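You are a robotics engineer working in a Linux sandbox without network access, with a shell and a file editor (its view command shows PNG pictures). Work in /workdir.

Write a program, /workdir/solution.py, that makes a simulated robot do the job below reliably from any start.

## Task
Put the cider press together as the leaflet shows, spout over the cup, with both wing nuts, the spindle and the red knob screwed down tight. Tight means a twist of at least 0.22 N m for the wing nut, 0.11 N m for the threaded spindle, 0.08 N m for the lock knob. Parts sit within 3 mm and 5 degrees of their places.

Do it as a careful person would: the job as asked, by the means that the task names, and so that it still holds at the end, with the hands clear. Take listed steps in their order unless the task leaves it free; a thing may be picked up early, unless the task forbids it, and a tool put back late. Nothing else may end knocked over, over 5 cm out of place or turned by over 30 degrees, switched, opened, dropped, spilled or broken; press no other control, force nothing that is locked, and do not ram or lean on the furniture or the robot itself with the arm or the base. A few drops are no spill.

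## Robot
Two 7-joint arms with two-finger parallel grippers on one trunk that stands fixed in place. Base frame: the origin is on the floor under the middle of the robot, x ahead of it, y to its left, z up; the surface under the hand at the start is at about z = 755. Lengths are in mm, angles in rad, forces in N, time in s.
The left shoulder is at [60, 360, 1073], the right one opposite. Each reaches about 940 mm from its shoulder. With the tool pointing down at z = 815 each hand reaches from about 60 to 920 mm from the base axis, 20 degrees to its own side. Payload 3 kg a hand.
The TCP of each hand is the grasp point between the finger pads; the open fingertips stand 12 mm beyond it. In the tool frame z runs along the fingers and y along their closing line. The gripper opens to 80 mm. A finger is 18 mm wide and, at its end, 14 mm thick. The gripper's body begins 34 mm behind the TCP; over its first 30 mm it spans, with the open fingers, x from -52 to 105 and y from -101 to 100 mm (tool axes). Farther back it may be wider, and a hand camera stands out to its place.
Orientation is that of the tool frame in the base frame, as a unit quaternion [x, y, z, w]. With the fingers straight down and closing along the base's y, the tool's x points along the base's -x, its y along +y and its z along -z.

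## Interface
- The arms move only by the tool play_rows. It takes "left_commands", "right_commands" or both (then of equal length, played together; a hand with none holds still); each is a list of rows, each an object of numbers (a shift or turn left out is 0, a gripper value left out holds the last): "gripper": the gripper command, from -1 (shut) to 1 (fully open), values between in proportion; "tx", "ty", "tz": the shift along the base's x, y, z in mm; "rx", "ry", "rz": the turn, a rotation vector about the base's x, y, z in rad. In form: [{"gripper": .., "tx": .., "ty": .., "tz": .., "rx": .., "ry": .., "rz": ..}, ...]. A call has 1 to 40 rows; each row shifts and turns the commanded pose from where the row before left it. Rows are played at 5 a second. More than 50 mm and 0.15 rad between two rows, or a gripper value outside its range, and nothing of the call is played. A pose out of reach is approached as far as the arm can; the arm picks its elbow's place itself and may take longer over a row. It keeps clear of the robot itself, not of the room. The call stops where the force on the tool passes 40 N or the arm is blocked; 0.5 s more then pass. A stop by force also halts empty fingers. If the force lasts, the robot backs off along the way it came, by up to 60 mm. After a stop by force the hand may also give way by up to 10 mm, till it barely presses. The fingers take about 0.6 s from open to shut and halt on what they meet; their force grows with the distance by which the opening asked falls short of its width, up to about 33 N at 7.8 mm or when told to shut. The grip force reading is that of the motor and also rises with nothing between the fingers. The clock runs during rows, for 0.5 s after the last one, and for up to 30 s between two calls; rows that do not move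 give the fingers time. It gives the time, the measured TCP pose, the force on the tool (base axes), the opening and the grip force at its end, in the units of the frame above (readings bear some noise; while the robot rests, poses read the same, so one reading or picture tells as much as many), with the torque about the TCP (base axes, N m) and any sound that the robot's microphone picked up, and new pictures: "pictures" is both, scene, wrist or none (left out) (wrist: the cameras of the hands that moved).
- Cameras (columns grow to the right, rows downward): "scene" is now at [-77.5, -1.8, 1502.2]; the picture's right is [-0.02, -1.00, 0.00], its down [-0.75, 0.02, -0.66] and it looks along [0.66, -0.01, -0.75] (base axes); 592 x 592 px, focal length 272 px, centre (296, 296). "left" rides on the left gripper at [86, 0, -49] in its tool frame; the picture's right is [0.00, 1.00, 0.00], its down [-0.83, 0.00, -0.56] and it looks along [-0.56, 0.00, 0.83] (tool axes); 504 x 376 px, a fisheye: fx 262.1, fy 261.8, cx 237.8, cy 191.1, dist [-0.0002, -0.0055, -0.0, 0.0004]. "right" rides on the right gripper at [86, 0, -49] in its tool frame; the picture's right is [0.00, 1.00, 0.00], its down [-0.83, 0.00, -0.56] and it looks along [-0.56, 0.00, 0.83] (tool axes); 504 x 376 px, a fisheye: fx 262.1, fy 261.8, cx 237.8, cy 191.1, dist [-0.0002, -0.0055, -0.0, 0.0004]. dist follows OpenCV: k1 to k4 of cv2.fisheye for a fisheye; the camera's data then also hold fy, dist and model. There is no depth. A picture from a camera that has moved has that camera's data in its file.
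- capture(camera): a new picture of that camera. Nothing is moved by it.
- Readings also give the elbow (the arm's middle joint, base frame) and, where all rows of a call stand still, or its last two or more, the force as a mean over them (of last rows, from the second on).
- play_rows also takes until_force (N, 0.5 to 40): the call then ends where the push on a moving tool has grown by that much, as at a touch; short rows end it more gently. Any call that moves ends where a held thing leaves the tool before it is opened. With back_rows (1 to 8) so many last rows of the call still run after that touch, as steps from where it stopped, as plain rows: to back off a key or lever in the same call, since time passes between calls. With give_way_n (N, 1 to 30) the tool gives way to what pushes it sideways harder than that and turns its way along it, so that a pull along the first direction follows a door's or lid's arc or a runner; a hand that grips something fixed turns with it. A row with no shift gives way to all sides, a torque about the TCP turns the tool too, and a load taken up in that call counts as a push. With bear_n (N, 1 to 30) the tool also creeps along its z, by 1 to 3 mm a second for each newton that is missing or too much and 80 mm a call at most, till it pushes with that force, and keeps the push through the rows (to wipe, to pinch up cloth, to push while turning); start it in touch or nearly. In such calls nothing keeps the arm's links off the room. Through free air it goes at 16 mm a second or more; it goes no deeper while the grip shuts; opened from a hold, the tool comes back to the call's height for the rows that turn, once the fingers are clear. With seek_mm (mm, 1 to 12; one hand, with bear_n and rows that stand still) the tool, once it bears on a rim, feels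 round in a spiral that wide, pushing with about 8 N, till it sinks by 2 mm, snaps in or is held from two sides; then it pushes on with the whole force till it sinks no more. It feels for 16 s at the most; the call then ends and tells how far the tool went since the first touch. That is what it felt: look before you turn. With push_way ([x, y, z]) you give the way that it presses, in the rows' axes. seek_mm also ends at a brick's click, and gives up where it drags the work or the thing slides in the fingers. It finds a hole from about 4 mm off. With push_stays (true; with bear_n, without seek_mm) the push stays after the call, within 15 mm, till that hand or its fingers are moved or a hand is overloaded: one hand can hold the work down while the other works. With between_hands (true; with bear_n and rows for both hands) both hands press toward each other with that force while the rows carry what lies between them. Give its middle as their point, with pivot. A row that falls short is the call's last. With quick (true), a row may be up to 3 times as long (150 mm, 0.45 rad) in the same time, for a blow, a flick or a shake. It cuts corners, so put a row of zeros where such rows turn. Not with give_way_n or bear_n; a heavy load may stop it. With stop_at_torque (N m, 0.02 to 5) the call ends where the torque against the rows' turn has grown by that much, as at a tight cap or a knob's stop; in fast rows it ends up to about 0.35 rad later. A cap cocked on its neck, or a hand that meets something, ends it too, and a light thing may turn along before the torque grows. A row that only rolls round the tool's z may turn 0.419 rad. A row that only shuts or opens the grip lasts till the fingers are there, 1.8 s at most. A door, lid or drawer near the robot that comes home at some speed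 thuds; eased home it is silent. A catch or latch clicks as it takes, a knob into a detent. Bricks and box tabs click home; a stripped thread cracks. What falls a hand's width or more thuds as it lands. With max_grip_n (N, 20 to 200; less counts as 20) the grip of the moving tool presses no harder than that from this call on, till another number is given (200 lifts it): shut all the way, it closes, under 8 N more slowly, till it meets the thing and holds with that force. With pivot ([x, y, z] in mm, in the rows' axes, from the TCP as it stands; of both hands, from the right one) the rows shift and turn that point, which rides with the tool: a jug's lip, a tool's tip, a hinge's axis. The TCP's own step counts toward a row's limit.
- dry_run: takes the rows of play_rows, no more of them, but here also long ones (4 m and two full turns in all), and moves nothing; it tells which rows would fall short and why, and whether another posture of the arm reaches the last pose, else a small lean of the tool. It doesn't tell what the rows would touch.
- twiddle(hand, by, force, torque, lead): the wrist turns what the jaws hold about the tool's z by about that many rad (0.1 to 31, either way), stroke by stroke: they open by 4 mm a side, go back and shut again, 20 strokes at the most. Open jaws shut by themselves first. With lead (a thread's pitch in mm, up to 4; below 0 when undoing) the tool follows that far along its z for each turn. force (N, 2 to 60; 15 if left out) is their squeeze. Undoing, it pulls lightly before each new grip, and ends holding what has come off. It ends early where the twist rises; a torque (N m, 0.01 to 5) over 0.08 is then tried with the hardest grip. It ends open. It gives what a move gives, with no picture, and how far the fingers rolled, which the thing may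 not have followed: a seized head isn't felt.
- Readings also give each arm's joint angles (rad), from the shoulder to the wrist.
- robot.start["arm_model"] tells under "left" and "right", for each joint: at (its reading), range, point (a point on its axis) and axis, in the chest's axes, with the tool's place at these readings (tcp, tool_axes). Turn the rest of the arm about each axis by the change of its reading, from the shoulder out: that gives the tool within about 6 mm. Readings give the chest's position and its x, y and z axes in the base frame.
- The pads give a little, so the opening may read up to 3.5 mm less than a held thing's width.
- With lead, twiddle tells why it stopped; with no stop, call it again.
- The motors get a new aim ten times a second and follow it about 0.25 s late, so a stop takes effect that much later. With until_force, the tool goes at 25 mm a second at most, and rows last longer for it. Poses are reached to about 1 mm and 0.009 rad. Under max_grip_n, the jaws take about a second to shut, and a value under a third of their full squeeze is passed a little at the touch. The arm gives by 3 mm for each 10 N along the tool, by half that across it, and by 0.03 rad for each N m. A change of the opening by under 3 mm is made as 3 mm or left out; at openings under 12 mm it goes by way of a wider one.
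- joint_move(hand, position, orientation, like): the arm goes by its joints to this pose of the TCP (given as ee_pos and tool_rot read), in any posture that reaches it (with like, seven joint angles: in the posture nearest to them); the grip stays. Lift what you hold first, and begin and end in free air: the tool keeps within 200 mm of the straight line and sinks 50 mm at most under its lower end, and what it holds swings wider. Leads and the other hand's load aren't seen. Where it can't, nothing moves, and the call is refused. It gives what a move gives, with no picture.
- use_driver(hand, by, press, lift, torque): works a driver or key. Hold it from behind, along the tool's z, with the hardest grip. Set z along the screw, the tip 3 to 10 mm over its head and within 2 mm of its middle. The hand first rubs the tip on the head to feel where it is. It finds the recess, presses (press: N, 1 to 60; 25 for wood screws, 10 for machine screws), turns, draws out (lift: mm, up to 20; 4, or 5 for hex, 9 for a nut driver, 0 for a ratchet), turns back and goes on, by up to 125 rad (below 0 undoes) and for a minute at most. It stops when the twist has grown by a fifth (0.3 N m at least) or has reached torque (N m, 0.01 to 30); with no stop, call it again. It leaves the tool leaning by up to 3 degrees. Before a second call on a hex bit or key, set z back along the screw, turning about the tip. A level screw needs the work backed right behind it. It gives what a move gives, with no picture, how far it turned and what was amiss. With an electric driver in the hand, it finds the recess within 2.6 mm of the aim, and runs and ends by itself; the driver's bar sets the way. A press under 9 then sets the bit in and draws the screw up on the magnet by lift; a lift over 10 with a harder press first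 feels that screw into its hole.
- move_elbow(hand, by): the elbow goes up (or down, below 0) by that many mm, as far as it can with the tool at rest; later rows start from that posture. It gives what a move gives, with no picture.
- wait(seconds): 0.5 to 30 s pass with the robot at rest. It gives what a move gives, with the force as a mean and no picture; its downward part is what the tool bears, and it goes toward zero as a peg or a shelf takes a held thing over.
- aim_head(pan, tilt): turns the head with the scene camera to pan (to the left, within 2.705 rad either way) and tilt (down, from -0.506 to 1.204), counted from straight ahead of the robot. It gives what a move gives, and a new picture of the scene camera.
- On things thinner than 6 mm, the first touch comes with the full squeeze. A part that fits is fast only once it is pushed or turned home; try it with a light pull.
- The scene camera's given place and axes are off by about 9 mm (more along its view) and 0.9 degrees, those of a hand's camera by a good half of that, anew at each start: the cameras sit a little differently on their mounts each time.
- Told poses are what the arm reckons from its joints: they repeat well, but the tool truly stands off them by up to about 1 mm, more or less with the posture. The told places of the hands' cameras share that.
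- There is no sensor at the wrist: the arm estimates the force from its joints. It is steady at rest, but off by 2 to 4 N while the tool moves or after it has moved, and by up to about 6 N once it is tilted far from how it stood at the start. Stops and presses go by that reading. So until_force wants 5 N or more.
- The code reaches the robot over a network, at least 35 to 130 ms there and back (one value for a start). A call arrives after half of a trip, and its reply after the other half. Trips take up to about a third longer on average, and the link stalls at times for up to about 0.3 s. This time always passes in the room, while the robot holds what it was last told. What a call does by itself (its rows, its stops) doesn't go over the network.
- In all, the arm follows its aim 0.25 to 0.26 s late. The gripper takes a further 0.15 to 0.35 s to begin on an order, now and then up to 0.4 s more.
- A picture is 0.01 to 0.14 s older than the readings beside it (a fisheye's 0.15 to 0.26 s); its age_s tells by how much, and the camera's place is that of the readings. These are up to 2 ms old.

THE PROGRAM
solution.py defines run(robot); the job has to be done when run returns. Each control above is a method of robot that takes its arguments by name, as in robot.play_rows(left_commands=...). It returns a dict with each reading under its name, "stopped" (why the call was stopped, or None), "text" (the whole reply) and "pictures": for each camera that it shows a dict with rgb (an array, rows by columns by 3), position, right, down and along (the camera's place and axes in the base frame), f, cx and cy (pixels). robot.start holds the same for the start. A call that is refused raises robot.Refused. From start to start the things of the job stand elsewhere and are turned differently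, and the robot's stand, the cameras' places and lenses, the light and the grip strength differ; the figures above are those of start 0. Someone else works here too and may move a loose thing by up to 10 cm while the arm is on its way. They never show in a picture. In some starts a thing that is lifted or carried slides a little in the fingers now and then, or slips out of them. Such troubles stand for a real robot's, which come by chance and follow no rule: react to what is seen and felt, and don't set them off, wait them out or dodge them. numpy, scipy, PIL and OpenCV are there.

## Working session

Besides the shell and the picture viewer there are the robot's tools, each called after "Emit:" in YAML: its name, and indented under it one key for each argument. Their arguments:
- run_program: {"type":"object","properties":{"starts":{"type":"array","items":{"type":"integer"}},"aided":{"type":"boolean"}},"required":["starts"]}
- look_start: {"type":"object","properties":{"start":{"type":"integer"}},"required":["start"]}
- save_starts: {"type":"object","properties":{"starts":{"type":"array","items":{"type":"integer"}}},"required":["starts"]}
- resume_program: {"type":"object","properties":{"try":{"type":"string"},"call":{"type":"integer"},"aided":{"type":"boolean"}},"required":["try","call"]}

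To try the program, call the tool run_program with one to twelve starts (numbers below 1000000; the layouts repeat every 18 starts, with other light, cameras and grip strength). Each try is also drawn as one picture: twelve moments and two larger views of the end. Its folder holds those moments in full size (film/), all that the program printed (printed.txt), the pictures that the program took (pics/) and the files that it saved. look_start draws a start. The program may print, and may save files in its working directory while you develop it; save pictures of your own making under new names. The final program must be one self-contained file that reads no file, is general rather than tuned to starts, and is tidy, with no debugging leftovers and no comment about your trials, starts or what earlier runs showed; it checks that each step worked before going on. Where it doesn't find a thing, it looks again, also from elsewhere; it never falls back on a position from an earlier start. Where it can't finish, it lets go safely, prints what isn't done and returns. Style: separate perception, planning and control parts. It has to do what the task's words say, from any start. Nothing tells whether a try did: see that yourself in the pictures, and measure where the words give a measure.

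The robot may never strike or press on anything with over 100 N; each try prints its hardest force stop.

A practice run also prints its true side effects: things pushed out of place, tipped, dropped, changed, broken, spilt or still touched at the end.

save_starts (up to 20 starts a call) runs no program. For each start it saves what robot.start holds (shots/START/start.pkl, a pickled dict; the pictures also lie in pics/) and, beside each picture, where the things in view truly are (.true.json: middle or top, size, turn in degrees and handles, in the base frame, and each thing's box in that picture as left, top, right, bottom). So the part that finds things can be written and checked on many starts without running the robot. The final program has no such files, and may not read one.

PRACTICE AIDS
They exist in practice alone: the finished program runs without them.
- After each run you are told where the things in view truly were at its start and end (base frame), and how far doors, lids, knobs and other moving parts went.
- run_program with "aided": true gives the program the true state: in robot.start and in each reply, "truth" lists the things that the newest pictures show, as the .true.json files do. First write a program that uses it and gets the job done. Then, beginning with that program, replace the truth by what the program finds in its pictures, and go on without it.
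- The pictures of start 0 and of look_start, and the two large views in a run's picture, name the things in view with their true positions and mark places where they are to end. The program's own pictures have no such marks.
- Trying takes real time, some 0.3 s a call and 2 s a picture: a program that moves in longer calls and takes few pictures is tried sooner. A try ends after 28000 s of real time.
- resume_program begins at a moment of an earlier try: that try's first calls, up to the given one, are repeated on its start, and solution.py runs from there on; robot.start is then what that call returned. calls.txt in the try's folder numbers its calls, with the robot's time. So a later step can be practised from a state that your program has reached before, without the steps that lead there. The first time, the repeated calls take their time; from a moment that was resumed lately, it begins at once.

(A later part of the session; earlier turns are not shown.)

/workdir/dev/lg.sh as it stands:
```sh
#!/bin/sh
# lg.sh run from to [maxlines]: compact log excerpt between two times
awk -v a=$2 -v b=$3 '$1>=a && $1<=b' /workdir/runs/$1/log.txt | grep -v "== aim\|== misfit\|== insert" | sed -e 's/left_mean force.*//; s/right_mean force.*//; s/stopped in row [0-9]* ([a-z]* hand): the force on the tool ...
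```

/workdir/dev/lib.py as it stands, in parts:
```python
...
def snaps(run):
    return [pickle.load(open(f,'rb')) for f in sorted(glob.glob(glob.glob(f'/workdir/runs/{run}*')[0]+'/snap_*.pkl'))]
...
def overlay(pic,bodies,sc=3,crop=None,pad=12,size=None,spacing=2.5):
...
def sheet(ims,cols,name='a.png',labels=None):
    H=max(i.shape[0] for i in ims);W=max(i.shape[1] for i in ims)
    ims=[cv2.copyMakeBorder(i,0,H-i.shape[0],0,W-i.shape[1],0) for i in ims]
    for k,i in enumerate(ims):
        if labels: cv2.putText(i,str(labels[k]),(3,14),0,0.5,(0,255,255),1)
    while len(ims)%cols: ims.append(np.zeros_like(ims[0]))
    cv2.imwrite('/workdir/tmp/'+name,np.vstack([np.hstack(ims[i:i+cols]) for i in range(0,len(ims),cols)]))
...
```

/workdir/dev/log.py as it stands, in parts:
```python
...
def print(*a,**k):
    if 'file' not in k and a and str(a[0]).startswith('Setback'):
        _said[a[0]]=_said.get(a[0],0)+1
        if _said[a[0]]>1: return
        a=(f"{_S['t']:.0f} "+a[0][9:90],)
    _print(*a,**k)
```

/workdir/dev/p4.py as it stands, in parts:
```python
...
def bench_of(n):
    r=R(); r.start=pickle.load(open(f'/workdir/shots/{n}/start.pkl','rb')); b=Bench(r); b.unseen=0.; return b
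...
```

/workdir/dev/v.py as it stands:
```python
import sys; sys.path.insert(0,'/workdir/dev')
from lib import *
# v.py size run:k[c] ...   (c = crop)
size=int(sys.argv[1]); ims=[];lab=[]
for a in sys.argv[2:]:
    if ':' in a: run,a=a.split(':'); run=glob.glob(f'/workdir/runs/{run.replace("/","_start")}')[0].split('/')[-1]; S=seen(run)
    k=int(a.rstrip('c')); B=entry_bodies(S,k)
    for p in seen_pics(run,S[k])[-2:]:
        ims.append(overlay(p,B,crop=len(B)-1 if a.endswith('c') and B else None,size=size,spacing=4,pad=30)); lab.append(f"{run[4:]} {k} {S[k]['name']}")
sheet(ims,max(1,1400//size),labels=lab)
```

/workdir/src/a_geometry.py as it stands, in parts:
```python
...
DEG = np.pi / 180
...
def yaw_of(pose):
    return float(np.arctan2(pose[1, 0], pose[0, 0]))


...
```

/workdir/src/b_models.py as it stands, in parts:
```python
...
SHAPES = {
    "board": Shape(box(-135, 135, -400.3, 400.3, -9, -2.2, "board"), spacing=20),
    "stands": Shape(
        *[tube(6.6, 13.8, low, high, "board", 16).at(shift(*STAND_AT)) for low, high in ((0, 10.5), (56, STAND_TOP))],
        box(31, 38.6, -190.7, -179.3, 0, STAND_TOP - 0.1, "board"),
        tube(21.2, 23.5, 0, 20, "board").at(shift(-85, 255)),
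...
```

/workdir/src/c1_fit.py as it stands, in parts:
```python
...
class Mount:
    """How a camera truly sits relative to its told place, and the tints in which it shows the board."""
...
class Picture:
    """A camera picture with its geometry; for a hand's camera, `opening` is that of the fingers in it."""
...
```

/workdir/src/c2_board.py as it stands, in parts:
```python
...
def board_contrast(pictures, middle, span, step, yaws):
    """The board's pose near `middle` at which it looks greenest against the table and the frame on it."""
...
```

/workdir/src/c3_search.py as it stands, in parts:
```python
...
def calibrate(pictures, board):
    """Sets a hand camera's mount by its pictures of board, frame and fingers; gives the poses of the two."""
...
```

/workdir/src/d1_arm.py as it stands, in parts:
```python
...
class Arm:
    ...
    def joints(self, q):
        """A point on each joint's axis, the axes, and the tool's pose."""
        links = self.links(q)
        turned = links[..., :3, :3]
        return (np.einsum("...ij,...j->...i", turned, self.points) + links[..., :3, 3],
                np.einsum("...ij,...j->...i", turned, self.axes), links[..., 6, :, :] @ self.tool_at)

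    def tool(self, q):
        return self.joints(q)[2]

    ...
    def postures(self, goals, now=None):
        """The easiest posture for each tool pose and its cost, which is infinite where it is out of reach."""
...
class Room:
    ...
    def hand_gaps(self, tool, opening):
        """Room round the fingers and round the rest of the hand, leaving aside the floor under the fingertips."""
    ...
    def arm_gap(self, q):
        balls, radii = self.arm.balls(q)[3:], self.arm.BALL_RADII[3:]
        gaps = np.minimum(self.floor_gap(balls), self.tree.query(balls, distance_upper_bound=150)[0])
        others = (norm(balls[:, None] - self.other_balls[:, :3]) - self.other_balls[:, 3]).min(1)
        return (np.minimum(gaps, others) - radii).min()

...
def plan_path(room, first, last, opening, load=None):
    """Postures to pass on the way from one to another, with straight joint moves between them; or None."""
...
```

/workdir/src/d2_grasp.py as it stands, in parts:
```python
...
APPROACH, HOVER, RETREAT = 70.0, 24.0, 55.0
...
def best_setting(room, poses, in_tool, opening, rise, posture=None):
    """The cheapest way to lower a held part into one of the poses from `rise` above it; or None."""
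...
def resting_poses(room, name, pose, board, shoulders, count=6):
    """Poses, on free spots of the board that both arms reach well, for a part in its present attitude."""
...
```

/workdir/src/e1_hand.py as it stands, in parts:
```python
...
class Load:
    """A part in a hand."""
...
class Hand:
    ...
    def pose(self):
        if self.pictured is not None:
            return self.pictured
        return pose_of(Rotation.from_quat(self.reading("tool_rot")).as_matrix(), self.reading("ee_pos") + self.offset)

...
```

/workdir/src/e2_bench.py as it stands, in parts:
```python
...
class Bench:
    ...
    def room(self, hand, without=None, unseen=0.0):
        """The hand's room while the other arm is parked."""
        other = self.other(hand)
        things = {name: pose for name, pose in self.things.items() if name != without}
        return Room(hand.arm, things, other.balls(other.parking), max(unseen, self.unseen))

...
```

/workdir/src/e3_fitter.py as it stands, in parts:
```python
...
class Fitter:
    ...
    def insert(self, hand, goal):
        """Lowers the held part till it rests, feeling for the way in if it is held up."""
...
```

View /workdir/tmp/a.png

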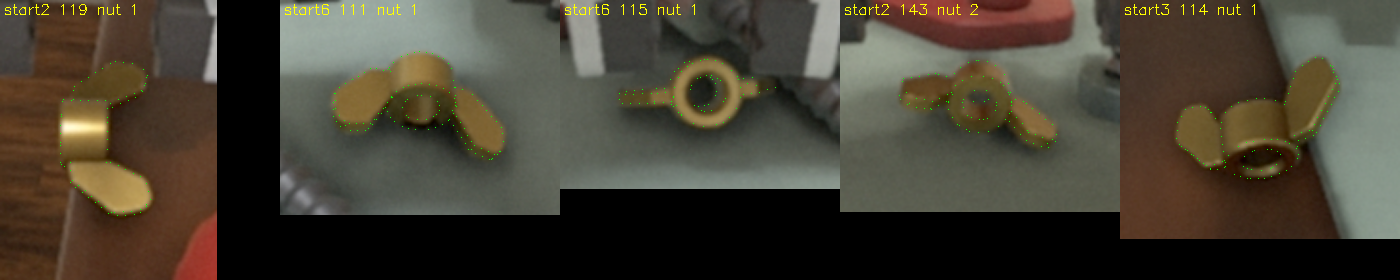

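```bash
cd /workdir; grep -E "^ *45[5-8]\b" runs/031_start2/calls.txt | cut -c1-420; grep -h "leant" runs/031_start*/log.txt | sed 's/F\[.*q7=[-0-9.]*//' | cut -c1-200; L(){ sh dev/lg.sh 031_start$1 $2 $3 ${4:-14} ${5:-200} | sed 's/stops so far.*N//'; echo; }; L 3 812 842 30 130 | grep -v join;  L 13 950 962; L 1 764 771; L 4 0 50 30 130 | grep -v join; cat src/d1_arm.py
```

```text
455 641.2 s capture
456 643.7 s joint_move
457 646.4 s joint_move
458 647.4 s play_rows
 646.4   #457 join r -> [ 601.3 -111.7  892.4]  the right wrist leant on something, up to 19 N stops so far: 2, the hardest at 40 N stopped (right hand): the arm was blocked; the commanded pose is now
 647.4   #458 play r [ 0.  0. 22.] -> [ 601.8 -111.9  913.5]  the right wrist leant on something, up to 14 N stops so far: 2, the hardest at 40 N
 816.7 #527 play r [-0.2 0.4 -34.1] until_force -> [609.5 164.8 781.7] F[1.3 -0.7 -1.6] Tz0.25 o10.8 stops so far: 1, the hardest 
 817.9 #528 play r -> [609.5 164.8 781.6] F[0.8 -1. -1.3] Tz0.24 o21.8 
 819.2 #529 play r [-6. 12.9 53.1] -> [603. 177.7 834.4] F[0. -1.7 -2.2] Tz0.07 o21.8 
 819.2 == fetch spindle (call 529)
 832.0 [159] find spindle p[101, 102] [617.5 148.1 779.4] y22.7 t83.0 c1.7 e0.36 s0.9 err[1.5 -1.9 1.4] tilt83
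 832.0 GRASP spindle left seat=True cost8.1 [-100 1 0] w26.1 o41.0 out[[0.0, 0.0, 73.0]]
 835.6 #538 play l -> [590.3 135.4 899.8] F[0.1 0.8 1.1] Tz0.1 o41.4 
 839.0 [160] track spindle p[103] [617.3 147.9 779.4] y22.2 t83.0 c1.6 e0.33 s0.9 err[1.3 -2.1 1.4] tilt83
 840.2 #542 play l [4.9 -10.7 -38.3] R [-0. 0.1 -0.6] -> [621.5 139.9 813.5] F[-0.2 0.5 0.1] Tz0.03 o41.4 stops so far: 1, the har
 841.3 [161] track spindle p[104] [617.6 147.8 779.4] y22.0 t83.0 c0.8 e0.28 s0.8 err[1.6 -2.2 1.4] tilt83
 841.3 SETBACK the spindle has moved
 841.3 == recover (call 544)

 952.6 #613 play r -> [645.1 -105.3 951.3] F[0. 2.7 1.1] Tz0.29 o37.4 
 954.4 #614 join r -> [647.3 -111.6 857.2] F[1. 2. 1.5] Tz0.28 o37.4
 955.4 [166] track spindle p[113] [707.2 -106.1 779.3] y52.8 t83.0 c1.2 e0.43 s0.9 err[-1.8 -1.1 1.3] tilt83
 957.3 #617 play r [7.9 5.8 -38.8] -> [654.8 -105.3 817.8] F[0.9 1.4 2.1] Tz0.17 o37.4
 958.3 [167] track spindle p[114] [706.7 -106.3 779.3] y53.0 t82.9 c1.4 e0.42 s0.9 err[-2.3 -1.3 1.3] tilt83
 960.2 #620 play r [5.6 3.7 -28.6] until_force -> [660. -101.6 789.7] F[0.2 1.4 0.4] Tz0.0 o37.4
 961.4 #621 play r -> [660.1 -101.3 790.] F[0.5 1.1 -0.3] Tz0.01 o0.0 
 961.4 SETBACK the fingers missed the spindle
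 961.4 == recover (call 621)

 764.2 [162] track spindle p[99] [485.6 -262.9 767.2] y-19.4 t83.2 c0.9 e0.52 s0.7 err[-0.4 2.1 1.2] tilt83
 765.3 #507 play r [-2.9 -6.8 -39.6] -> [496. -237.4 801.2] F[-0.6 0.2 0.1] Tz0.16 o31.5 
 766.3 [163] track spindle p[100] [485.7 -263. 767.] y-19.3 t83.2 c0.7 e0.42 s0.5 err[-0.3 2. 1.] tilt83
 768.2 #510 play r [-1.7 -6.7 -29.1] until_force -> [495. -244.6 772.2] F[-0.7 1.2 -1.4] Tz0.18 o31.5 
 769.2 #511 play r -> [494.9 -244.5 772.3] F[-1.1 1.2 -1.6] Tz0.19 o25.1 
 770.4 #512 play r [0. 0. 85.] -> [494.7 -243.7 838.] F[0.1 1.4 -0.5] Tz-0.04 o0.0  stopped in row 4 (right hand): the held thing left the tool; the commanded pose 
 770.4 SETBACK a move was stopped: stopped in row 4 (right hand): the held thing left the tool; the commanded pose is now the measured one
 770.4 == recover (call 512)

 0.0 == survey (call 0)



# ======================================================================================
# Planning: the arms' kinematics, room to move, and paths
# ======================================================================================

class Arm:
    """Kinematics of one arm. All methods take any number of postures at once."""

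    EASY = np.array([0.1, 0.0, 0.0, 1.9, 0.0, 1.3, -0.8])
    PULL = np.array([0.10, 0.05, 0.25, 0.0, 0.15, 0.03, 0.03])
    BALL_RADII = np.array([75, 70, 70, 72, 72, 70, 68, 68, 68, 58, 58, 53, 45], float)

    def __init__(self, start, side):
        model = start["arm_model"][side]
        chest = pose_of(Rotation.from_matrix(np.array(start["chest axes"]).T).as_matrix(), start["chest position"])
        self.at = np.array(model["at"])
        self.points = carry(chest, model["point"])
        self.axes = unit(np.array(model["axis"]) @ chest[:3, :3].T)
        self.tool_at = chest @ pose_of(Rotation.from_matrix(np.array(model["tool_axes"]).T).as_matrix(), model["tcp"])
        self.low, self.high = np.array(model["range"]).T + [[0.08], [-0.08]]
        self.low[3], self.low[5] = 0.68, -0.25  # short of a straight elbow and of a folded wrist
        self.skews = np.array([np.cross(np.eye(3), a) for a in self.axes])
        self.shoulder = self.points[0]
        self.shunned = []  # postures to which no path was found
        self.clockwise = np.sign(self.axes[6] @ self.tool_at[:3, 2])  # the last joint's sense when it screws down
        self.stroke_end = (self.high if self.clockwise > 0 else self.low)[6] - 0.7 * self.clockwise

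    def links(self, q):
        """How each link has moved from where the model gives it."""
        change = (np.asarray(q) - self.at)[..., None, None]
        steps = np.zeros(change.shape[:-2] + (4, 4))
        steps[..., :3, :3] = np.eye(3) + np.sin(change) * self.skews + (1 - np.cos(change)) * (self.skews @ self.skews)
        steps[..., :3, 3] = self.points - np.einsum("...ij,...j->...i", steps[..., :3, :3], self.points)
        steps[..., 3, 3] = 1
        for k in range(1, 7):
            steps[..., k, :, :] = steps[..., k - 1, :, :] @ steps[..., k, :, :]
        return steps

    def joints(self, q):
        """A point on each joint's axis, the axes, and the tool's pose."""
        links = self.links(q)
        turned = links[..., :3, :3]
        return (np.einsum("...ij,...j->...i", turned, self.points) + links[..., :3, 3],
                np.einsum("...ij,...j->...i", turned, self.axes), links[..., 6, :, :] @ self.tool_at)

    def tool(self, q):
        return self.joints(q)[2]

    def balls(self, q):
        """Middles of the balls that cover the arm from the shoulder to the wrist."""
        points, axes, tool = self.joints(q)
        shoulder, upper, elbow, wrist, last = (points[..., k, :] for k in (1, 2, 3, 5, 6))
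        pin = axes[..., 5, :]
        along = unit(wrist - elbow)
        forearm = axes[..., 4, :] * np.sign((axes[..., 4, :] * along).sum(-1, keepdims=True))
        return np.stack([shoulder, (2 * shoulder + upper) / 3, (shoulder + 2 * upper) / 3, upper, elbow,
                         wrist - 330 * forearm, wrist - 230 * forearm, wrist - 115 * forearm, wrist,
                         wrist + 65 * pin, wrist - 65 * pin, last, last - 40 * tool[..., :3, 2]], -2)

    def strain(self, q):
        """How awkward a posture is: near a joint's limit or far from the easy one."""
        limits = np.exp((self.low - q) / 0.2) + np.exp((q - self.high) / 0.2)
        return (self.PULL * (q - self.EASY) ** 2 + limits).sum(-1)

    def solve(self, goals, seeds, ease=1.0, rounds=45):
        """Postures that reach the tool poses, from these seeds, and whether each does."""
        q = np.array(seeds, float)
        for k in range(rounds):
            points, axes, tool = self.joints(q)
            miss = np.c_[(goals[:, :3, 3] - tool[:, :3, 3]) / 300,
                         Rotation.from_matrix(goals[:, :3, :3] @ tool[:, :3, :3].transpose(0, 2, 1)).as_rotvec()]
            slopes = np.concatenate([np.cross(axes, tool[:, None, :3, 3] - points) / 300, axes], -1)
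            low, high = np.exp((self.low - q) / 0.2), np.exp((q - self.high) / 0.2)
            relax = -ease * (k < rounds - 6) * (2 * self.PULL * (q - self.EASY) + (high - low) / 0.2)
            give = 1 / (1 + 12 * (low + high))
            relax *= 0.6 * give
            weighed = slopes * give[..., None]
            lack = miss - np.einsum("nj,njk->nk", relax, slopes)
            pull = np.linalg.solve(slopes.transpose(0, 2, 1) @ weighed + 2e-4 * np.eye(6), lack[..., None])
            step = relax + (weighed @ pull)[..., 0]
            q = np.clip(q + step / np.maximum(1, abs(step).max(1, keepdims=True) / 0.4), self.low, self.high)
        return q, norm(miss) < 0.003

    def effort(self, first, last):
        """About how many seconds a move between postures takes."""
        way = norm(self.tool(first)[..., :3, 3] - self.tool(last)[..., :3, 3])
        return way / 200 + norm((last - first) * (1, 1, 1, 1, 1, 1, 0.6))

    def postures(self, goals, now=None):
        """The easiest posture for each tool pose and its cost, which is infinite where it is out of reach."""
        goals = np.asarray(goals).reshape(-1, 4, 4)
        best, strains = np.tile(self.EASY, (len(goals), 1)), np.full(len(goals), np.inf)
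        near = np.flatnonzero(norm(goals[:, :3, 3] - 207 * goals[:, :3, 2] - self.shoulder) < 805)
        if len(near):
            seeds = self.EASY + [(0, 0, 0, 0, bend, 0, roll) for bend, roll in
                                 ((0, -1.6), (0, 1.6), (1.3, -1.4), (1.3, 1.4), (-1.3, -1.4), (-1.3, 1.4))]
            q, reached = self.solve(np.repeat(goals[near], len(seeds), 0), np.tile(seeds, (len(near), 1)))
            strain = self.strain(q) + (0 if now is None else 0.4 * self.effort(now, q))
            strain += sum(30 * (abs(q - posture).max(1) < 0.3) for posture in self.shunned)
            strain = np.where(reached, strain, np.inf).reshape(len(near), -1)
            pick = strain.argmin(1)
            best[near], strains[near] = q.reshape(len(near), -1, 7)[np.arange(len(near)), pick], strain.min(1)
        return best, strains

    def follow(self, q, goal):
        """The posture that a straight move from q to the tool pose ends in, or None."""
        found, reached = self.solve(goal[None], [q], ease=0, rounds=15)
        return found[0] if reached[0] and abs(found[0] - q).max() < 1.3 else None


def box_distances(points, boxes):
    """Distance of each box (rows) from each point (columns); negative inside."""
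    low, high = boxes.astype(np.float32).transpose(1, 2, 0)[..., None]
    points = np.ascontiguousarray(points.T, np.float32)[:, None]
    beyond = np.maximum(low - points, points - high)
    return np.sqrt((np.maximum(beyond, 0) ** 2).sum(0)) + np.minimum(beyond.max(0), 0)


UNIT_OUTLINE = np.array([p for p in itertools.product(np.linspace(0, 1, 4), repeat=3)
                         if sum(v in (0, 1) for v in p) >= 2])


def box_outlines(boxes):
    """Points along the edges of each box."""
    return (boxes[:, None, 0] + UNIT_OUTLINE * (boxes[:, 1] - boxes[:, 0])[:, None]).reshape(-1, 3)


class Room:
    """What an arm has to keep clear of: table, board, the things on them, the leaflet and the robot itself."""

    FAR = 60.0
    LEAFLET = np.array([[(255, -20, -50), (600, 470, 90)], [(280, -20, -50), (600, 470, 180)],
                        [(305, -20, -50), (600, 470, 265)]], float)

    def __init__(self, arm, things, other_balls, unseen=0.0):
        """`unseen` is the height over the table up to which there may be things that are not listed."""
        self.arm, self.other_balls = arm, other_balls
        self.floor = things["board"][2, 3] - BOARD_THICK + unseen
        self.from_board = inverse(things["board"])
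        self.blocks = np.r_[[[(*-BOARD_HALF, -50), (*BOARD_HALF, 0)]], self.LEAFLET]
        clouds = [carry(pose, shape_of(name).cloud) for name, pose in things.items() if name != "board"]
        self.cloud = np.concatenate(clouds + [[(0, 0, 0)]])
        self.tree, self.squares = cKDTree(self.cloud), (self.cloud ** 2).sum(1)
        self.own_balls = np.array([[*(arm.shoulder - drop * Z), 95] for drop in (0, 100, 200, 290)])

    def floor_gap(self, points):
        """Distance of each point from the table, the board, and the space behind it where the leaflet stands."""
        return np.minimum(points[:, 2] - self.floor, box_distances(carry(self.from_board, points), self.blocks).min(0))

    def tip_gap(self, tool, opening):
        """Height of the fingertips over the table, or over the board where they are near it."""
        tips = carry(tool, box_outlines(hand_boxes(opening)[:2]))
        on_board = carry(self.from_board, tips)
        near = (abs(on_board[:, :2]) < BOARD_HALF + 3).all(1)
        return min(tips[:, 2].min() - self.floor, on_board[near, 2].min(initial=np.inf))

    def hand_gaps(self, tool, opening):
        """Room round the fingers and round the rest of the hand, leaving aside the floor under the fingertips."""
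        boxes = hand_boxes(opening)
        gaps = np.minimum(self.floor_gap(carry(tool, box_outlines(boxes))).reshape(len(boxes), -1).min(1), self.FAR)
        gaps[:2] = self.FAR
        middle = carry(tool, (0, 0, -60))
        local = carry(inverse(tool), self.cloud[self.squares - 2 * self.cloud @ middle < 165 ** 2 - middle @ middle])
        local = local[local[:, 2] < 35]
        if len(local):
            gaps = np.minimum(gaps, box_distances(local, boxes).min(1))
        balls = np.r_[self.other_balls, self.own_balls]
        others = box_distances(carry(inverse(tool), balls[:, :3]), boxes).min(0) - balls[:, 3]
        return gaps[:4].min(), min(gaps[4:].min(), others.min())

    def arm_gap(self, q):
        balls, radii = self.arm.balls(q)[3:], self.arm.BALL_RADII[3:]
        gaps = np.minimum(self.floor_gap(balls), self.tree.query(balls, distance_upper_bound=150)[0])
        others = (norm(balls[:, None] - self.other_balls[:, :3]) - self.other_balls[:, 3]).min(1)
        return (np.minimum(gaps, others) - radii).min()

    def load_gap(self, shape, pose):
        points = carry(pose, shape.cloud[::3])
        return min(self.floor_gap(points).min(), self.tree.query(points, distance_upper_bound=40)[0].min())

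    def gap(self, q, opening, load=None):
        """The least room round the arm, its hand and the (shape, pose in the hand) that it carries."""
        tool = self.arm.tool(q)
        gap = min(*self.hand_gaps(tool, opening), self.tip_gap(tool, opening), self.arm_gap(q))
        return min(gap, self.load_gap(load[0], tool @ load[1])) if load else gap


def plan_path(room, first, last, opening, load=None):
    """Postures to pass on the way from one to another, with straight joint moves between them; or None."""
    ends = np.array([first, last])
    path = search_path(room, ends, detours(room, ends), opening, load, 22)
    if path is None:
        exits = [way_to_free_air(room, q, opening, load) for q in ends]
        vias = np.concatenate([*exits, detours(room, ends), detours(room, np.array([way[-1] for way in exits]))])
        path = search_path(room, ends, vias, opening, load, 13) or search_path(room, ends, vias, opening, load, 6)
    return path


def search_path(room, ends, vias, opening, load, clearance):
    """The quickest path by way of some of the vias that keeps the clearance, but for near its ends; or None."""
    arm = room.arm
    end_tools, end_gaps = arm.tool(ends), np.array([room.gap(q, opening, load) for q in ends])

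    def clear(a, b):
        count = int(abs(b - a).max() / 0.04 + norm(arm.tool(a)[:3, 3] - arm.tool(b)[:3, 3]) / 25) + 2
        steps = a + np.random.default_rng(0).permutation(np.linspace(0, 1, count + 1))[:, None] * (b - a)
        places = arm.tool(steps)[:, :3, 3]
        if places[:, 2].min() < arm.tool(np.array([a, b]))[:, 2, 3].min() - 40:
            return False
        away = norm(places[:, None] - end_tools[:, :3, 3])
        needed = np.minimum((end_gaps - 1.5 + 0.12 * away).min(1), clearance)
        return all(room.gap(q, opening, load) >= need for q, need in zip(steps, needed))

    nodes = np.r_[ends, vias]
    costs = arm.effort(nodes[:, None], nodes) + 1.0
    checked = set()
    for _ in range(6 * len(nodes)):
        before = dijkstra(costs, indices=0, return_predecessors=True)[1]
        if before[1] < 0:
            return None
        chain = [1]
        while chain[0]:
            chain.insert(0, before[chain[0]])
        for a, b in zip(chain, chain[1:]):
            if (a, b) not in checked and not clear(nodes[a], nodes[b]):
                costs[a, b] = np.inf
                if b > 1 and room.gap(nodes[b], opening, load) < end_gaps.min():
                    costs[:, b] = np.inf
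                break
            checked.add((a, b))
        else:
            return list(nodes[chain[1:]])
    return None


def detours(room, ends):
    """Postures above and behind the two ends of a path and its middle."""
    arm = room.arm
    seeds, goals = [], []
    for q in (*ends, ends.mean(0)):
        tool = arm.tool(q)
        inward = unit((arm.shoulder - tool[:3, 3]) * (1, 1, 0))
        heights = room.floor + np.array([110, 200, 290, 360, 440])
        for rise in heights[heights > tool[2, 3] + 25][:4] - tool[2, 3]:
            goals += [moved(tool, rise * Z + back * inward) for back in (0, 90)]
        goals.append(moved(tool, -100 * tool[:3, 2]))
        seeds += [q] * (len(goals) - len(seeds))
    found, reached = arm.solve(np.array(goals), seeds, ease=0, rounds=15)
    upright = [np.r_[q[0], -0.3, 0, 1.9, 0, 1.6, q[6]] for q in ends]
    return np.r_[found[reached], upright]


def way_to_free_air(room, q, opening, load):
    """Postures, a short step apart, that lead upward from one by way of the most room."""
    steps = 30 * unit(np.array([step for step in itertools.product((-1, 0, 1), (-1, 0, 1), (0, 1)) if any(step)]))
    way = [q]
    for _ in range(8):
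        tools = np.array([moved(room.arm.tool(way[-1]), step) for step in steps])
        found, reached = room.arm.solve(tools, [way[-1]] * len(steps), ease=0, rounds=15)
        gaps = [min(room.gap(q, opening, load), room.gap((q + way[-1]) / 2, opening, load) + 5) for q in found]
        way.append(found[np.argmax(gaps + 0.2 * steps[:, 2] - 100 * ~reached)])
    return way[1:]


DOWN = pose_of(np.diag([-1.0, 1.0, -1.0]))


def plan_view(room, posture, target, distance, opening, earlier=(), bodies=(), load=None):
    """A posture whose camera looks at the target points from another side than the earlier eyes did; or None."""
    middle = target.mean(0)
    tools = []
    for azimuth, lean, stretch in itertools.product(np.arange(12) * 30 * DEG, (-22 * DEG, 0), (1, 1.3)):
        tool = turn(Z, azimuth) @ turn(Y, -lean) @ DOWN
        camera = tool @ CAMERA_ON_TOOL
        tools.append((moved(tool, middle - stretch * distance * camera[:3, 2] - camera[:3, 3]), stretch))
    tools, stretches = map(np.array, zip(*tools))
    postures, strains = room.arm.postures(tools, posture)
    eyes = (tools @ CAMERA_ON_TOOL)[:, :3, 3]
    costs = strains + 5 * (stretches - 1)
    for eye in earlier:
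        apart = np.arccos(np.clip(unit(eyes - middle) @ unit(eye - middle), -1, 1))
        costs += 12 * np.maximum(1 - apart / (38 * DEG), 0)
    options = [k for k in np.argsort(costs) if np.isfinite(costs[k])]
    options = list(itertools.islice((k for k in options if room.gap(postures[k], opening, load) > 20), 10))
    options.sort(key=lambda k: costs[k] + 15 * hidden(target, eyes[k], bodies).mean())
    return postures[options[0]] if options else None
```

```bash
cd /workdir; grep -v "join\|play" runs/031_start4/log.txt | head -12 | cut -c1-150; sed -n 1,30p dev/p4.py; grep -E "#45[3678] " runs/031_start2/log.txt | sed 's/.*q7/q7/' | cut -c1-20; ls runs/031_start2 | grep -v "snap\|state\|plan_"; ls runs/031_start2/pics | wc -l; python3 dev/v.py 350 031/3:159c 160c 161c 031/13:167c
```

```text
   0.0 == survey (call 0)
  50.8 SETBACK the frame is not in sight
  50.8 == recover (call 26)
  58.3 == survey (call 27)
 109.9 SETBACK the frame is not in sight
 109.9 == recover (call 53)
 115.4 == survey (call 54)
 162.4 SETBACK the frame is not in sight
 162.4 == recover (call 80)
import sys; sys.path.insert(0,'/workdir/dev')
from lib import *
class R: pass
def bench_of(n):
    r=R(); r.start=pickle.load(open(f'/workdir/shots/{n}/start.pkl','rb')); b=Bench(r); b.unseen=0.; return b
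def stances(b,name):
    return [Stance(h.side,h.parking,b.room(h),b.room(h,name)) for h in b.nearest_hands(b.things[name][:3,3])]
if __name__=='__main__':
  for n in map(int,sys.argv[1:]):
    b=bench_of(n); T=b.things; T.update(pickle.load(open(f'/workdir/tmp/close{n}.pkl','rb'))[0]); line=[]; t0=time.time()
    T['frame']=moved(T['frame'],pull_needed([h.arm for h in b.hands.values()],T))
    for name in SEATS:
        if name in T:
          for relay in range(3):
            c=choose_grasp(name,T,stances(b,name),[])
            if c is None: line.append(f'{name}:NONE'); break
            st,g,ok=c; slant=abs(g.tool[2,1])>.1
            if not ok or g.cost>10 or slant or len(g.way_out)>1: line.append(f"{name}:{st.side[0]}{'' if ok else ' RELAY'+('any' if len(g.style)>3 else '')}{' slant'*int(slant)}{' way'*(len(g.way_out)>1)} {g.cost:.0f}")
            if ok: break
            h=b.hands[st.side]; s=best_setting(st.emptied,resting_poses(st.emptied,name,T[name],T['board'],[x.arm.shoulder for x in b.hands.values()]),g.held,g.opening,HOVER)
            T[name]=s.part; sh=shape_of(name); p=s.part; out=unit(p[:3,2]*(1,1,0)+1e-6*X); p=shift(*p[:3,3])@turn(np.cross(Z,out),resting_tilt(sh,p)-tilt_of(p))@shift(*-p[:3,3])@p
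            T[name]=moved(p,(T['board'][2,3]-carry(p,sh.hull)[:,2].min())*Z)
        else: line.append(f'{name}:absent')
        T[name]=seat_of(name,T)@shift(0,0,-SEATS[name].travel)
    print(n,'|'.join(line),'%.0fs'%(time.time()-t0),flush=True)
q7=1.10 stops so far
q7=1.14 stops so far
q7=0.39 the right wr
q7=0.40 the right wr
calls.txt
film
film.png
log.txt
pics
printed.txt
seen.pkl
solution.py
282
```

View /workdir/tmp/a.png

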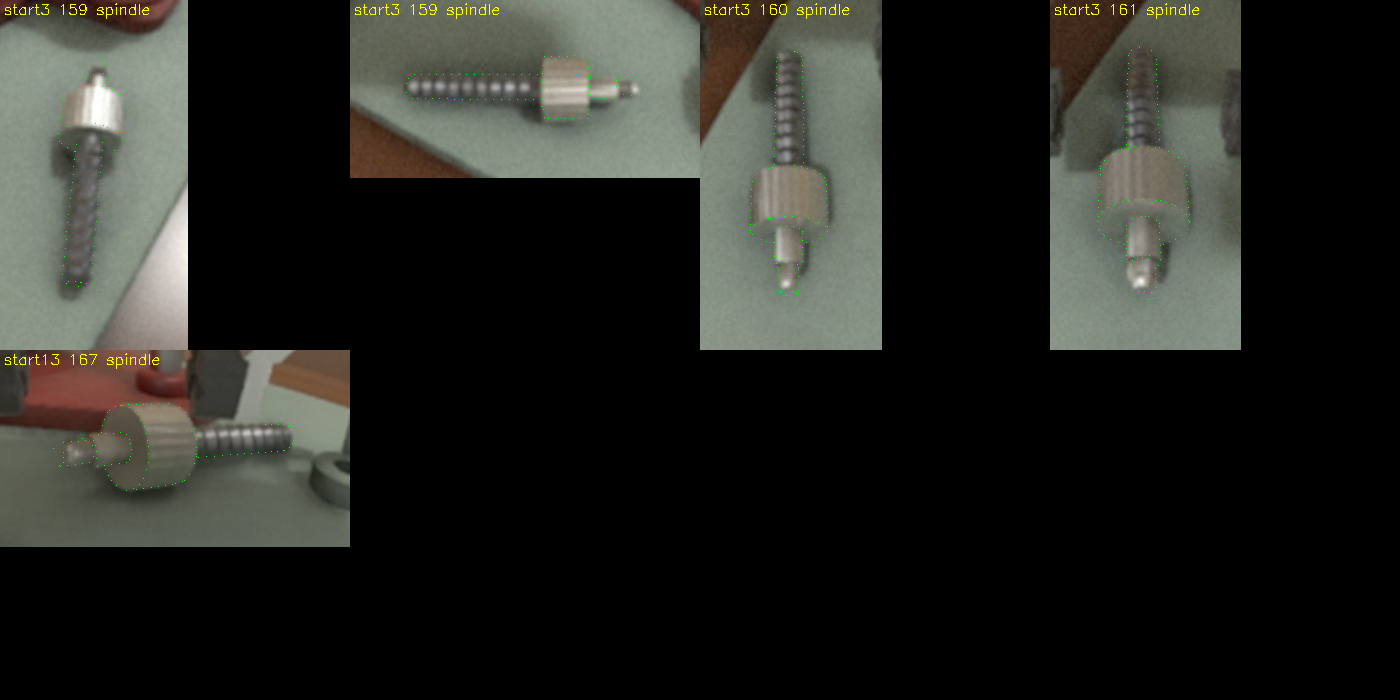

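```bash
cd /workdir; cat > tmp/t2.py <<'E'
import sys; sys.path.insert(0,'/workdir/dev')
from lib import *
S=snaps('031_start4'); print([s['side'][0] for s in S])
st=pickle.load(open('shots/4/start.pkl','rb'))
pictures=[Picture(st['pictures']['scene'],Mount())]
board,c=board_contrast(pictures,(650,0,767),450,15,np.arange(-40,41,8)*DEG); board=board_contrast(pictures,board[:3,3],20,5,yaw_of(board)+np.arange(-5,6)*DEG)[0]; print(board[:3,3],c)
ims=[]
for a in (0,4):
    m=Mount(); P=[Picture(s['pic'],m,s['opening']) for s in S[a:a+4]]
    b,f=calibrate(P,board); print(S[a]['side'],b[:3,3],yaw_of(b)/DEG,f.pose[:3,3],yaw_of(f.pose)/DEG,f.colour,f.edges,f.seen,m.white); board=b
    ims+=[overlay(p,[(SHAPES['board'],b),(SHAPES['frame'],f.pose)],size=350,spacing=4) for p in P]
sheet(ims,4)
E
python3 tmp/t2.py; cat src/c0_colour.py src/c2_board.py
cat > tmp/t3.py <<'E'
import sys; sys.path.insert(0,'/workdir/dev')
from p4 import *
st=pickle.load(open('runs/031_start2/state_0455.pkl','rb')); b=bench_of(2); b.things.update(st['things']); h=b.hands['right']; h.load=Load(**st['hands']['right'][3])
s=pickle.load(open('runs/031_start2/snap_095.pkl','rb')); p=Picture(s['pic'],Mount(),s['opening'])
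q=h.arm.postures([p.tool])[0][0]; print(q)
load=h.load; room=b.room(h); sh=[x.arm.shoulder for x in b.hands.values()]
se=best_setting(room,resting_poses(room,load.name,load.lay,b.things['board'],sh),load.held,load.opening,HOVER,q)
path=plan_path(room,q,se.posture,3,load.body)
for a,c in zip([q]+path,path):
    for u in np.linspace(0,1,9):
        w=a+u*(c-a); T=h.arm.tool(w); print(T[:3,3],T[:3,2],w,np.round([*room.hand_gaps(T,3),room.arm_gap(w)]))
print(b.things['frame'][:3,3])
E
python3 tmp/t3.py
```

```text
['r', 'r', 'r', 'r', 'l', 'l', 'l', 'l', 'r', 'r', 'r', 'r', 'l', 'l', 'l', 'l', 'r', 'r', 'r', 'r', 'l', 'l', 'l', 'l']
[ 720. -115.  767.] 0.3906155116856098
right [ 715.9  -120.84  766.94] 0.08014689154212025 [ 751.19 -121.23  766.93] 0.01221212200113562 1.442446491671459 0.610877982351148 0.8199511061823981 [-0.09 -0.12  4.8 ]
left [ 715.79 -120.3   767.24] 0.023798113234912415 [ 781.68 -143.02  766.97] 12.438726137780275 0.7223143568533051 0.10228965780619025 0.8233540102701941 [-0.08 -0.13  4.81]


# ======================================================================================
# Perception: colours
# ======================================================================================

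# Tints are (log red/green, log blue/green, log brightness), less those of the board in the same camera.
# Each material is a mixture of Gaussians: (share, three means, three spreads).
TINTS = {
    "board": [(0.81, 0.00, 0.00, 0.0, 0.02, 0.02, 0.2), (0.19, 0.05, -0.04, -0.4, 0.04, 0.04, 0.3)],
    "table": [(0.36, 0.49, -0.22, -0.9, 0.04, 0.05, 0.3), (0.36, 0.56, -0.32, -0.8, 0.04, 0.05, 0.2),
              (0.20, 0.38, -0.08, -0.5, 0.05, 0.05, 0.2), (0.08, 0.23, 0.03, 0.0, 0.07, 0.04, 0.3)],
    "paint": [(0.71, 0.86, -0.03, -0.8, 0.12, 0.05, 0.3), (0.29, 0.56, 0.05, -0.3, 0.16, 0.03, 0.3)],
    "red": [(0.58, 1.16, -0.08, -0.8, 0.15, 0.04, 0.4), (0.33, 1.04, 0.01, -0.3, 0.11, 0.03, 0.2),
            (0.09, 0.68, 0.06, 0.1, 0.17, 0.03, 0.3)],
    "steel": [(0.41, 0.10, 0.06, 0.0, 0.03, 0.04, 0.5), (0.31, 0.09, 0.01, -0.6, 0.07, 0.04, 0.4),
              (0.24, 0.18, -0.04, -0.2, 0.03, 0.03, 0.3), (0.04, 0.30, -0.06, -0.8, 0.12, 0.06, 0.4)],
    "thread": [(0.52, 0.11, 0.02, -0.7, 0.06, 0.04, 0.3), (0.45, 0.09, 0.09, -0.3, 0.03, 0.03, 0.3),
               (0.03, 0.29, -0.05, -1.1, 0.11, 0.08, 0.3)],
    "nickel": [(0.54, 0.16, -0.04, -0.2, 0.06, 0.03, 0.3), (0.44, 0.11, 0.05, 0.3, 0.03, 0.03, 0.3),
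               (0.02, 0.32, -0.11, -0.8, 0.11, 0.06, 0.3)],
    "enamel": [(0.85, 0.12, -0.02, -0.3, 0.03, 0.04, 0.4), (0.15, 0.05, 0.18, -0.2, 0.05, 0.11, 0.4)],
    "iron": [(0.43, 0.11, 0.09, -0.6, 0.03, 0.03, 0.3), (0.41, 0.11, 0.00, -1.0, 0.08, 0.05, 0.4),
             (0.16, 0.31, -0.19, -1.3, 0.09, 0.08, 0.4)],
    "oak": [(0.60, 0.48, -0.49, -0.9, 0.04, 0.07, 0.4), (0.40, 0.39, -0.32, -0.7, 0.05, 0.07, 0.4)],
    "beech": [(0.41, 0.32, -0.24, -0.2, 0.04, 0.04, 0.3), (0.33, 0.39, -0.33, -0.3, 0.03, 0.04, 0.3),
              (0.26, 0.24, -0.16, 0.2, 0.03, 0.04, 0.2)],
    "brass": [(0.56, 0.35, -0.60, -0.5, 0.03, 0.08, 0.3), (0.33, 0.28, -0.45, -0.2, 0.05, 0.08, 0.4),
              (0.11, 0.44, -0.68, -1.2, 0.10, 0.17, 0.4)],
}
TINT_AXES = (np.arange(-0.4, 1.7, 0.015), np.arange(-1.2, 0.6, 0.015), np.arange(-2.4, 1.3, 0.15))


def tint_table(mixture):
    table = 0
    for share, *numbers in mixture:
        red, blue, light = (np.exp(-0.5 * ((axis - mean) / spread) ** 2) / (2.5 * spread)
                            for axis, mean, spread in zip(TINT_AXES, numbers[:3], numbers[3:]))
        table = table + share * red[:, None, None] * blue[:, None] * light
    return table.astype(np.float32).ravel()


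LIKELIHOODS = {material: tint_table(mixture) for material, mixture in TINTS.items()}
LIKELIHOODS["backdrop"] = 0.3 * (LIKELIHOODS["board"] + LIKELIHOODS["table"]) + 0.02 * sum(LIKELIHOODS.values()) + 0.03


def tint_cells(tints):
    """Where each tint is found in the tables of likelihoods."""
    index = [np.rint((tints[..., k] - axis[0]) / (axis[1] - axis[0])).astype(int) for k, axis in enumerate(TINT_AXES)]
    return np.ravel_multi_index(index, [len(axis) for axis in TINT_AXES], mode="clip")


def backdrop_likelihood(cells, beyond):
    """How likely each pixel's tint is for board or table, or, `beyond` the work, for whatever is seen there."""
    counts = np.bincount(cells[beyond], minlength=len(LIKELIHOODS["backdrop"])).astype(np.float32)
    counts = cv2.GaussianBlur(counts.reshape([len(axis) for axis in TINT_AXES]), (0, 0), 1.0).ravel()
    cell_size = np.prod([axis[1] - axis[0] for axis in TINT_AXES])
    return LIKELIHOODS["backdrop"][cells] + beyond * counts[cells] * np.float32(0.5 / cell_size / (beyond.sum() + 1))


# ======================================================================================
# Perception: finding the board
# ======================================================================================

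def board_contrast(pictures, middle, span, step, yaws):
    """The board's pose near `middle` at which it looks greenest against the table and the frame on it."""
    x, y = BOARD_HALF
    rim = np.array([(u * x, v * y) for u in np.linspace(-1, 1, 5) for v in np.linspace(-1, 1, 13)
                    if 1 in (abs(u), abs(v))])
    outward = np.sign(rim) * (abs(rim) == BOARD_HALF)
    frame = SHAPES["frame"]
    paint = frame.points[(frame.materials[frame.point_faces] == "paint") & (frame.normals[frame.point_faces, 2] > 0.9)]
    groups = [(np.c_[rim - 1.2 * step * outward, np.zeros(len(rim))], 1.0),
              (np.c_[rim + 1.2 * step * outward, np.full(len(rim), -BOARD_THICK)], -0.6),
              (paint[::len(paint) // 40] + FRAME_ON_BOARD, -0.4)]
    offsets = np.arange(-span, span + 1, step)
    places = np.array([(u, v, 0) for u in offsets for v in offsets]) + middle
    scores = np.zeros((len(yaws), len(places)))
    for picture in pictures:
        green = cv2.GaussianBlur(np.clip(-picture.tints[..., 0], -0.6, 0.4), (0, 0), 1.0)
        for k, yaw in enumerate(yaws):
            for points, weight in groups:
                pixels = picture.project(places[:, None] + carry(turn(Z, yaw), points))
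                values = np.where(picture.inside(pixels), picture.sample(pixels, green), np.median(green))
                scores[k] += weight * values.mean(1) / len(pictures)
    k, best = np.unravel_index(scores.argmax(), scores.shape)
    return shift(*places[best]) @ turn(Z, yaws[k]), scores.max()


def board_tints(pictures, board):
    """The tints of the board's top in these pictures."""
    x, y = BOARD_HALF - 15
    points = carry(board, [(u, v, 0) for u in np.linspace(-x, x, 12) for v in np.linspace(-y, y, 36)])
    samples = []
    for picture in pictures:
        pixels = picture.project(points)
        samples.append(picture.sample(pixels[None], picture.tints)[0][picture.inside(pixels)])
    samples = np.concatenate(samples)
    greenest = samples[samples[:, 0] < np.percentile(samples[:, 0], 20) + 0.04]
    return np.median(greenest, axis=0)
[-0.02  0.66  0.2   1.82  1.25  0.54  1.09]
[ 738.25 -206.7   851.88] [ 0.33  0.63 -0.7 ] [-0.02  0.66  0.2   1.82  1.25  0.54  1.09] [13.  5. 59.]
[ 729.42 -208.69  867.35] [ 0.33  0.63 -0.7 ] [-0.03  0.61  0.21  1.86  1.25  0.55  1.09] [26. 12. 73.]
[ 719.91 -210.82  882.14] [ 0.33  0.64 -0.7 ] [-0.04  0.55  0.21  1.91  1.25  0.56  1.1 ] [42. 19. 82.]
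[ 709.74 -213.1   896.23] [ 0.33  0.64 -0.7 ] [-0.04  0.5   0.21  1.96  1.26  0.56  1.11] [60. 32. 90.]
[ 698.95 -215.52  909.57] [ 0.32  0.64 -0.7 ] [-0.05  0.45  0.22  2.    1.26  0.57  1.11] [ 60.  46. 160.]
[ 687.59 -218.07  922.14] [ 0.33  0.64 -0.7 ] [-0.06  0.4   0.22  2.05  1.26  0.58  1.12] [ 60.  60. 172.]
[ 675.69 -220.76  933.92] [ 0.33  0.64 -0.7 ] [-0.07  0.34  0.22  2.1   1.26  0.59  1.12] [ 60.  60. 184.]
[ 663.3  -223.58  944.87] [ 0.33  0.63 -0.7 ] [-0.07  0.29  0.22  2.14  1.26  0.6   1.13] [ 60.  60. 195.]
[ 650.46 -226.53  954.99] [ 0.33  0.63 -0.7 ] [-0.08  0.24  0.23  2.19  1.26  0.61  1.14] [ 60.  60. 206.]
[ 650.46 -226.53  954.99] [ 0.33  0.63 -0.7 ] [-0.08  0.24  0.23  2.19  1.26  0.61  1.14] [ 60.  60. 206.]
[ 636.02 -183.5   934.52] [ 0.16  0.57 -0.81] [0.05 0.28 0.17 2.15 0.97 0.63 0.87] [ 60.  40. 195.]
[ 619.62 -147.14  913.66] [ 0.03  0.44 -0.9 ] [0.19 0.32 0.12 2.12 0.68 0.65 0.61] [60. 40. 90.]
[ 603.96 -116.92  894.04] [-0.04  0.26 -0.97] [0.32 0.37 0.06 2.08 0.38 0.67 0.34] [60. 60. 92.]
[591.32 -91.01 877.37] [-0.03  0.05 -1.  ] [0.46 0.41 0.   2.05 0.09 0.69 0.07] [60. 60. 96.]
[583.01 -66.45 865.2 ] [ 0.06 -0.14 -0.99] [ 0.59  0.45 -0.05  2.01 -0.2   0.71 -0.19] [60. 60. 96.]
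[578.86 -39.59 858.77] [ 0.22 -0.29 -0.93] [ 0.72  0.5  -0.11  1.98 -0.49  0.73 -0.46] [ 60.  46. 144.]
[577.02  -6.72 858.72] [ 0.42 -0.37 -0.83] [ 0.86  0.54 -0.17  1.94 -0.79  0.75 -0.72] [ 60.  60. 134.]
[573.96  35.06 864.99] [ 0.63 -0.35 -0.69] [ 0.99  0.58 -0.22  1.91 -1.08  0.77 -0.99] [ 60.  60. 126.]
[573.96  35.06 864.99] [ 0.63 -0.35 -0.69] [ 0.99  0.58 -0.22  1.91 -1.08  0.77 -0.99] [ 60.  60. 126.]
[584.41  43.17 859.17] [ 0.63 -0.36 -0.69] [ 0.98  0.62 -0.22  1.85 -1.07  0.78 -1.  ] [ 60.  60. 120.]
[594.42  50.96 852.87] [ 0.64 -0.36 -0.68] [ 0.97  0.67 -0.21  1.8  -1.05  0.78 -1.02] [ 60.  60. 113.]
[604.    58.41 846.12] [ 0.64 -0.36 -0.68] [ 0.96  0.71 -0.21  1.74 -1.04  0.78 -1.03] [ 60.  60. 107.]
[613.15  65.51 838.93] [ 0.64 -0.36 -0.68] [ 0.95  0.75 -0.2   1.69 -1.03  0.79 -1.05] [60. 60. 99.]
[621.86  72.22 831.34] [ 0.64 -0.36 -0.68] [ 0.94  0.79 -0.19  1.64 -1.02  0.79 -1.06] [60. 60. 92.]
[630.13  78.54 823.37] [ 0.64 -0.36 -0.68] [ 0.94  0.84 -0.19  1.58 -1.    0.8  -1.08] [53. 56. 84.]
[637.95  84.43 815.04] [ 0.63 -0.36 -0.69] [ 0.93  0.88 -0.18  1.53 -0.99  0.8  -1.09] [45. 44. 76.]
[645.33  89.89 806.39] [ 0.63 -0.35 -0.69] [ 0.92  0.92 -0.18  1.47 -0.98  0.81 -1.11] [36. 32. 66.]
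[763.47 -32.15 766.73]
```

View /workdir/tmp/a.png

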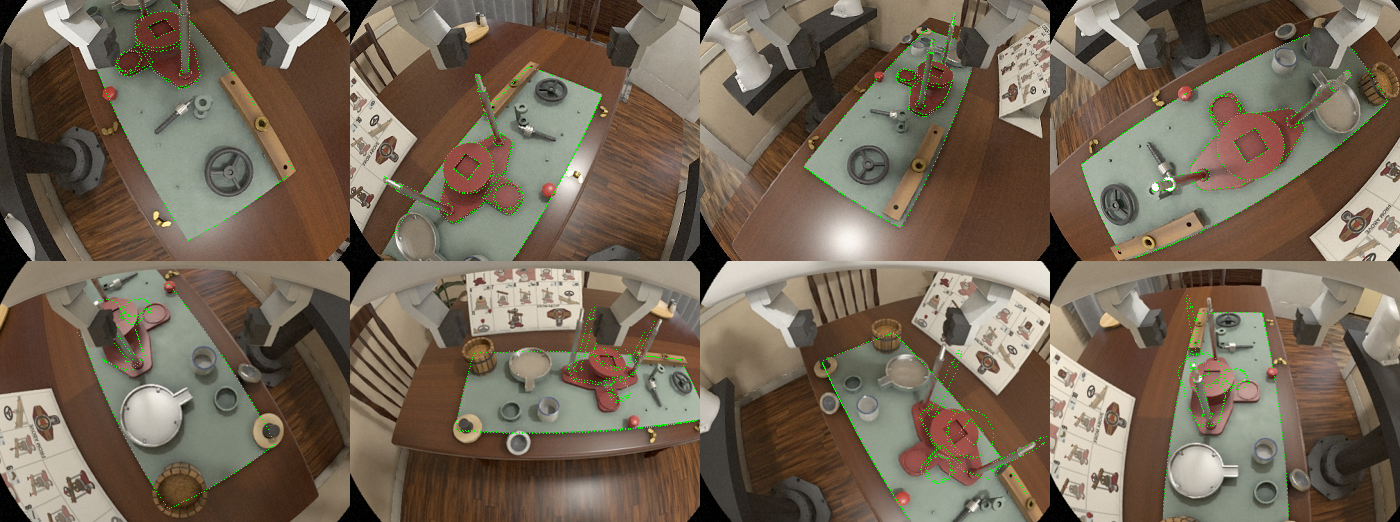

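```bash
cd /workdir; awk '$1<660' runs/031_start2/log.txt | grep -E "(join|play) l" | tail -2 | cut -c1-100; sh dev/lg.sh 031_start2 646 660 14 140 | sed 's/stops so far.*N//'; ls runs/031_start2/film; python3 - <<'E'
import sys; sys.path.insert(0,'/workdir/dev')
from p4 import *
st=pickle.load(open('runs/031_start2/state_0455.pkl','rb'))
for k,v in st['things'].items(): print(k,v[:3,3],end='; ')
b=bench_of(2); a=b.hands['right'].arm; print(); print(a.joints(np.array([0.32,0.37,0.06,2.08,0.38,0.67,0.37]))[0]); print(a.tool(np.array([0.32,0.37,0.06,2.08,0.38,0.67,0.37])))
ims=[overlay(Picture(s['pic'],Mount()),[],size=460) for s in [pickle.load(open(f'runs/031_start2/snap_{n:03d}.pkl','rb')) for n in (95,96,97)]]
sheet(ims,3)
E
```

```text
 340.9   #246 join l -> [ 574.6  326.6 1194.9] F[-1.4 -0.4 -0.3] Tz-0.04 o41.1 q7=-1.85
 343.7   #247 join l -> [ 379.8  520.3 1130.2] F[ 0.4  1.4 -0.7] Tz-0.04 o41.1 q7=-0.38
 646.4 #457 join r -> [601.3 -111.7 892.4] F[2.1 1.1 -1.2] Tz0.14 o3.3 the right wrist leant on something, up to 19 N stops so far: 2, the h
 646.4 SETBACK a move was stopped: stopped (right hand): the arm was blocked; the commanded pose is now the measured one
 646.4 == recover (call 457)
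 647.4 #458 play r [0. 0. 22.] -> [601.8 -111.9 913.5] F[0.7 -0.5 -0.9] Tz0.08 o3.3 the right wrist leant on something, up to 14 N stops so 
 648.4 #459 play r [0. 0. 22.] -> [602.9 -111.9 935.9] F[-0.4 0.2 -1.4] Tz0.2 o3.3 
 648.4 == lay_down nut 2 (call 459)
 652.1 #460 join r -> [574.7 35.6 956.8] F[1.9 0.6 -0.3] Tz-0.18 o3.3 
 653.7 #461 join r -> [645.5 89.9 808.6] F[2. 2. -0.6] Tz-0.17 o3.3 
 655.7 #462 play r [-0.1 0.2 -36.6] until_force -> [645.6 89.9 783.5] F[2. 2.4 0.5] Tz-0.16 o3.3  TOUCH
 656.6 #463 play r -> [645.6 89.8 783.4] F[2. 2.8 0.2] Tz-0.18 o13.2 
 658.0 #464 play r [-34.9 19.3 37.9] -> [610.4 109.5 821.3] F[1.5 1.9 0.] Tz-0.23 o13.2 
 658.0 == fetch nut 2 (call 464)
 659.6 #465 join r -> [541.6 50.8 866.9] F[2.4 1.7 -0.4] Tz-0.32 o13.2 
00_0s.png
01_85s.png
02_121s.png
03_198s.png
04_274s.png
05_425s.png
06_586s.png
07_858s.png
08_1004s.png
09_1240s.png
10_1448s.png
11_1723s.png
board [765.01 -21.1  766.99]; stands [765.01 -21.1  766.99]; frame [763.47 -32.15 766.73]; wheel [ 770.31 -335.74  777.4 ]; knob [ 625.35 -222.48  762.04]; spindle [ 783.39 -207.33  770.43]; cup [672.61 -38.71 778.16]; strainer [673.28 -38.91 800.16]; pan [762.93 -32.73 828.54]; cage [762.87 -33.55 839.24]; disc [762.93 -33.93 892.74]; beam [763.23 -33.13 956.73]; nut 1 [ 769.35 -131.94  978.72]; 
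[[  59.83 -359.91 1072.9 ]
 [  59.83 -359.91 1072.9 ]
 [ 168.29 -324.02 1367.54]
 [ 239.6  -295.11 1337.73]
 [ 524.79 -176.98 1094.9 ]
 [ 524.79 -176.98 1094.9 ]
 [ 608.17 -142.59  989.76]]
[[  -0.96    0.29   -0.04  604.29]
 [   0.27    0.93    0.25 -117.07]
 [   0.11    0.23   -0.97  893.15]
 [   0.      0.      0.      1.  ]]
```

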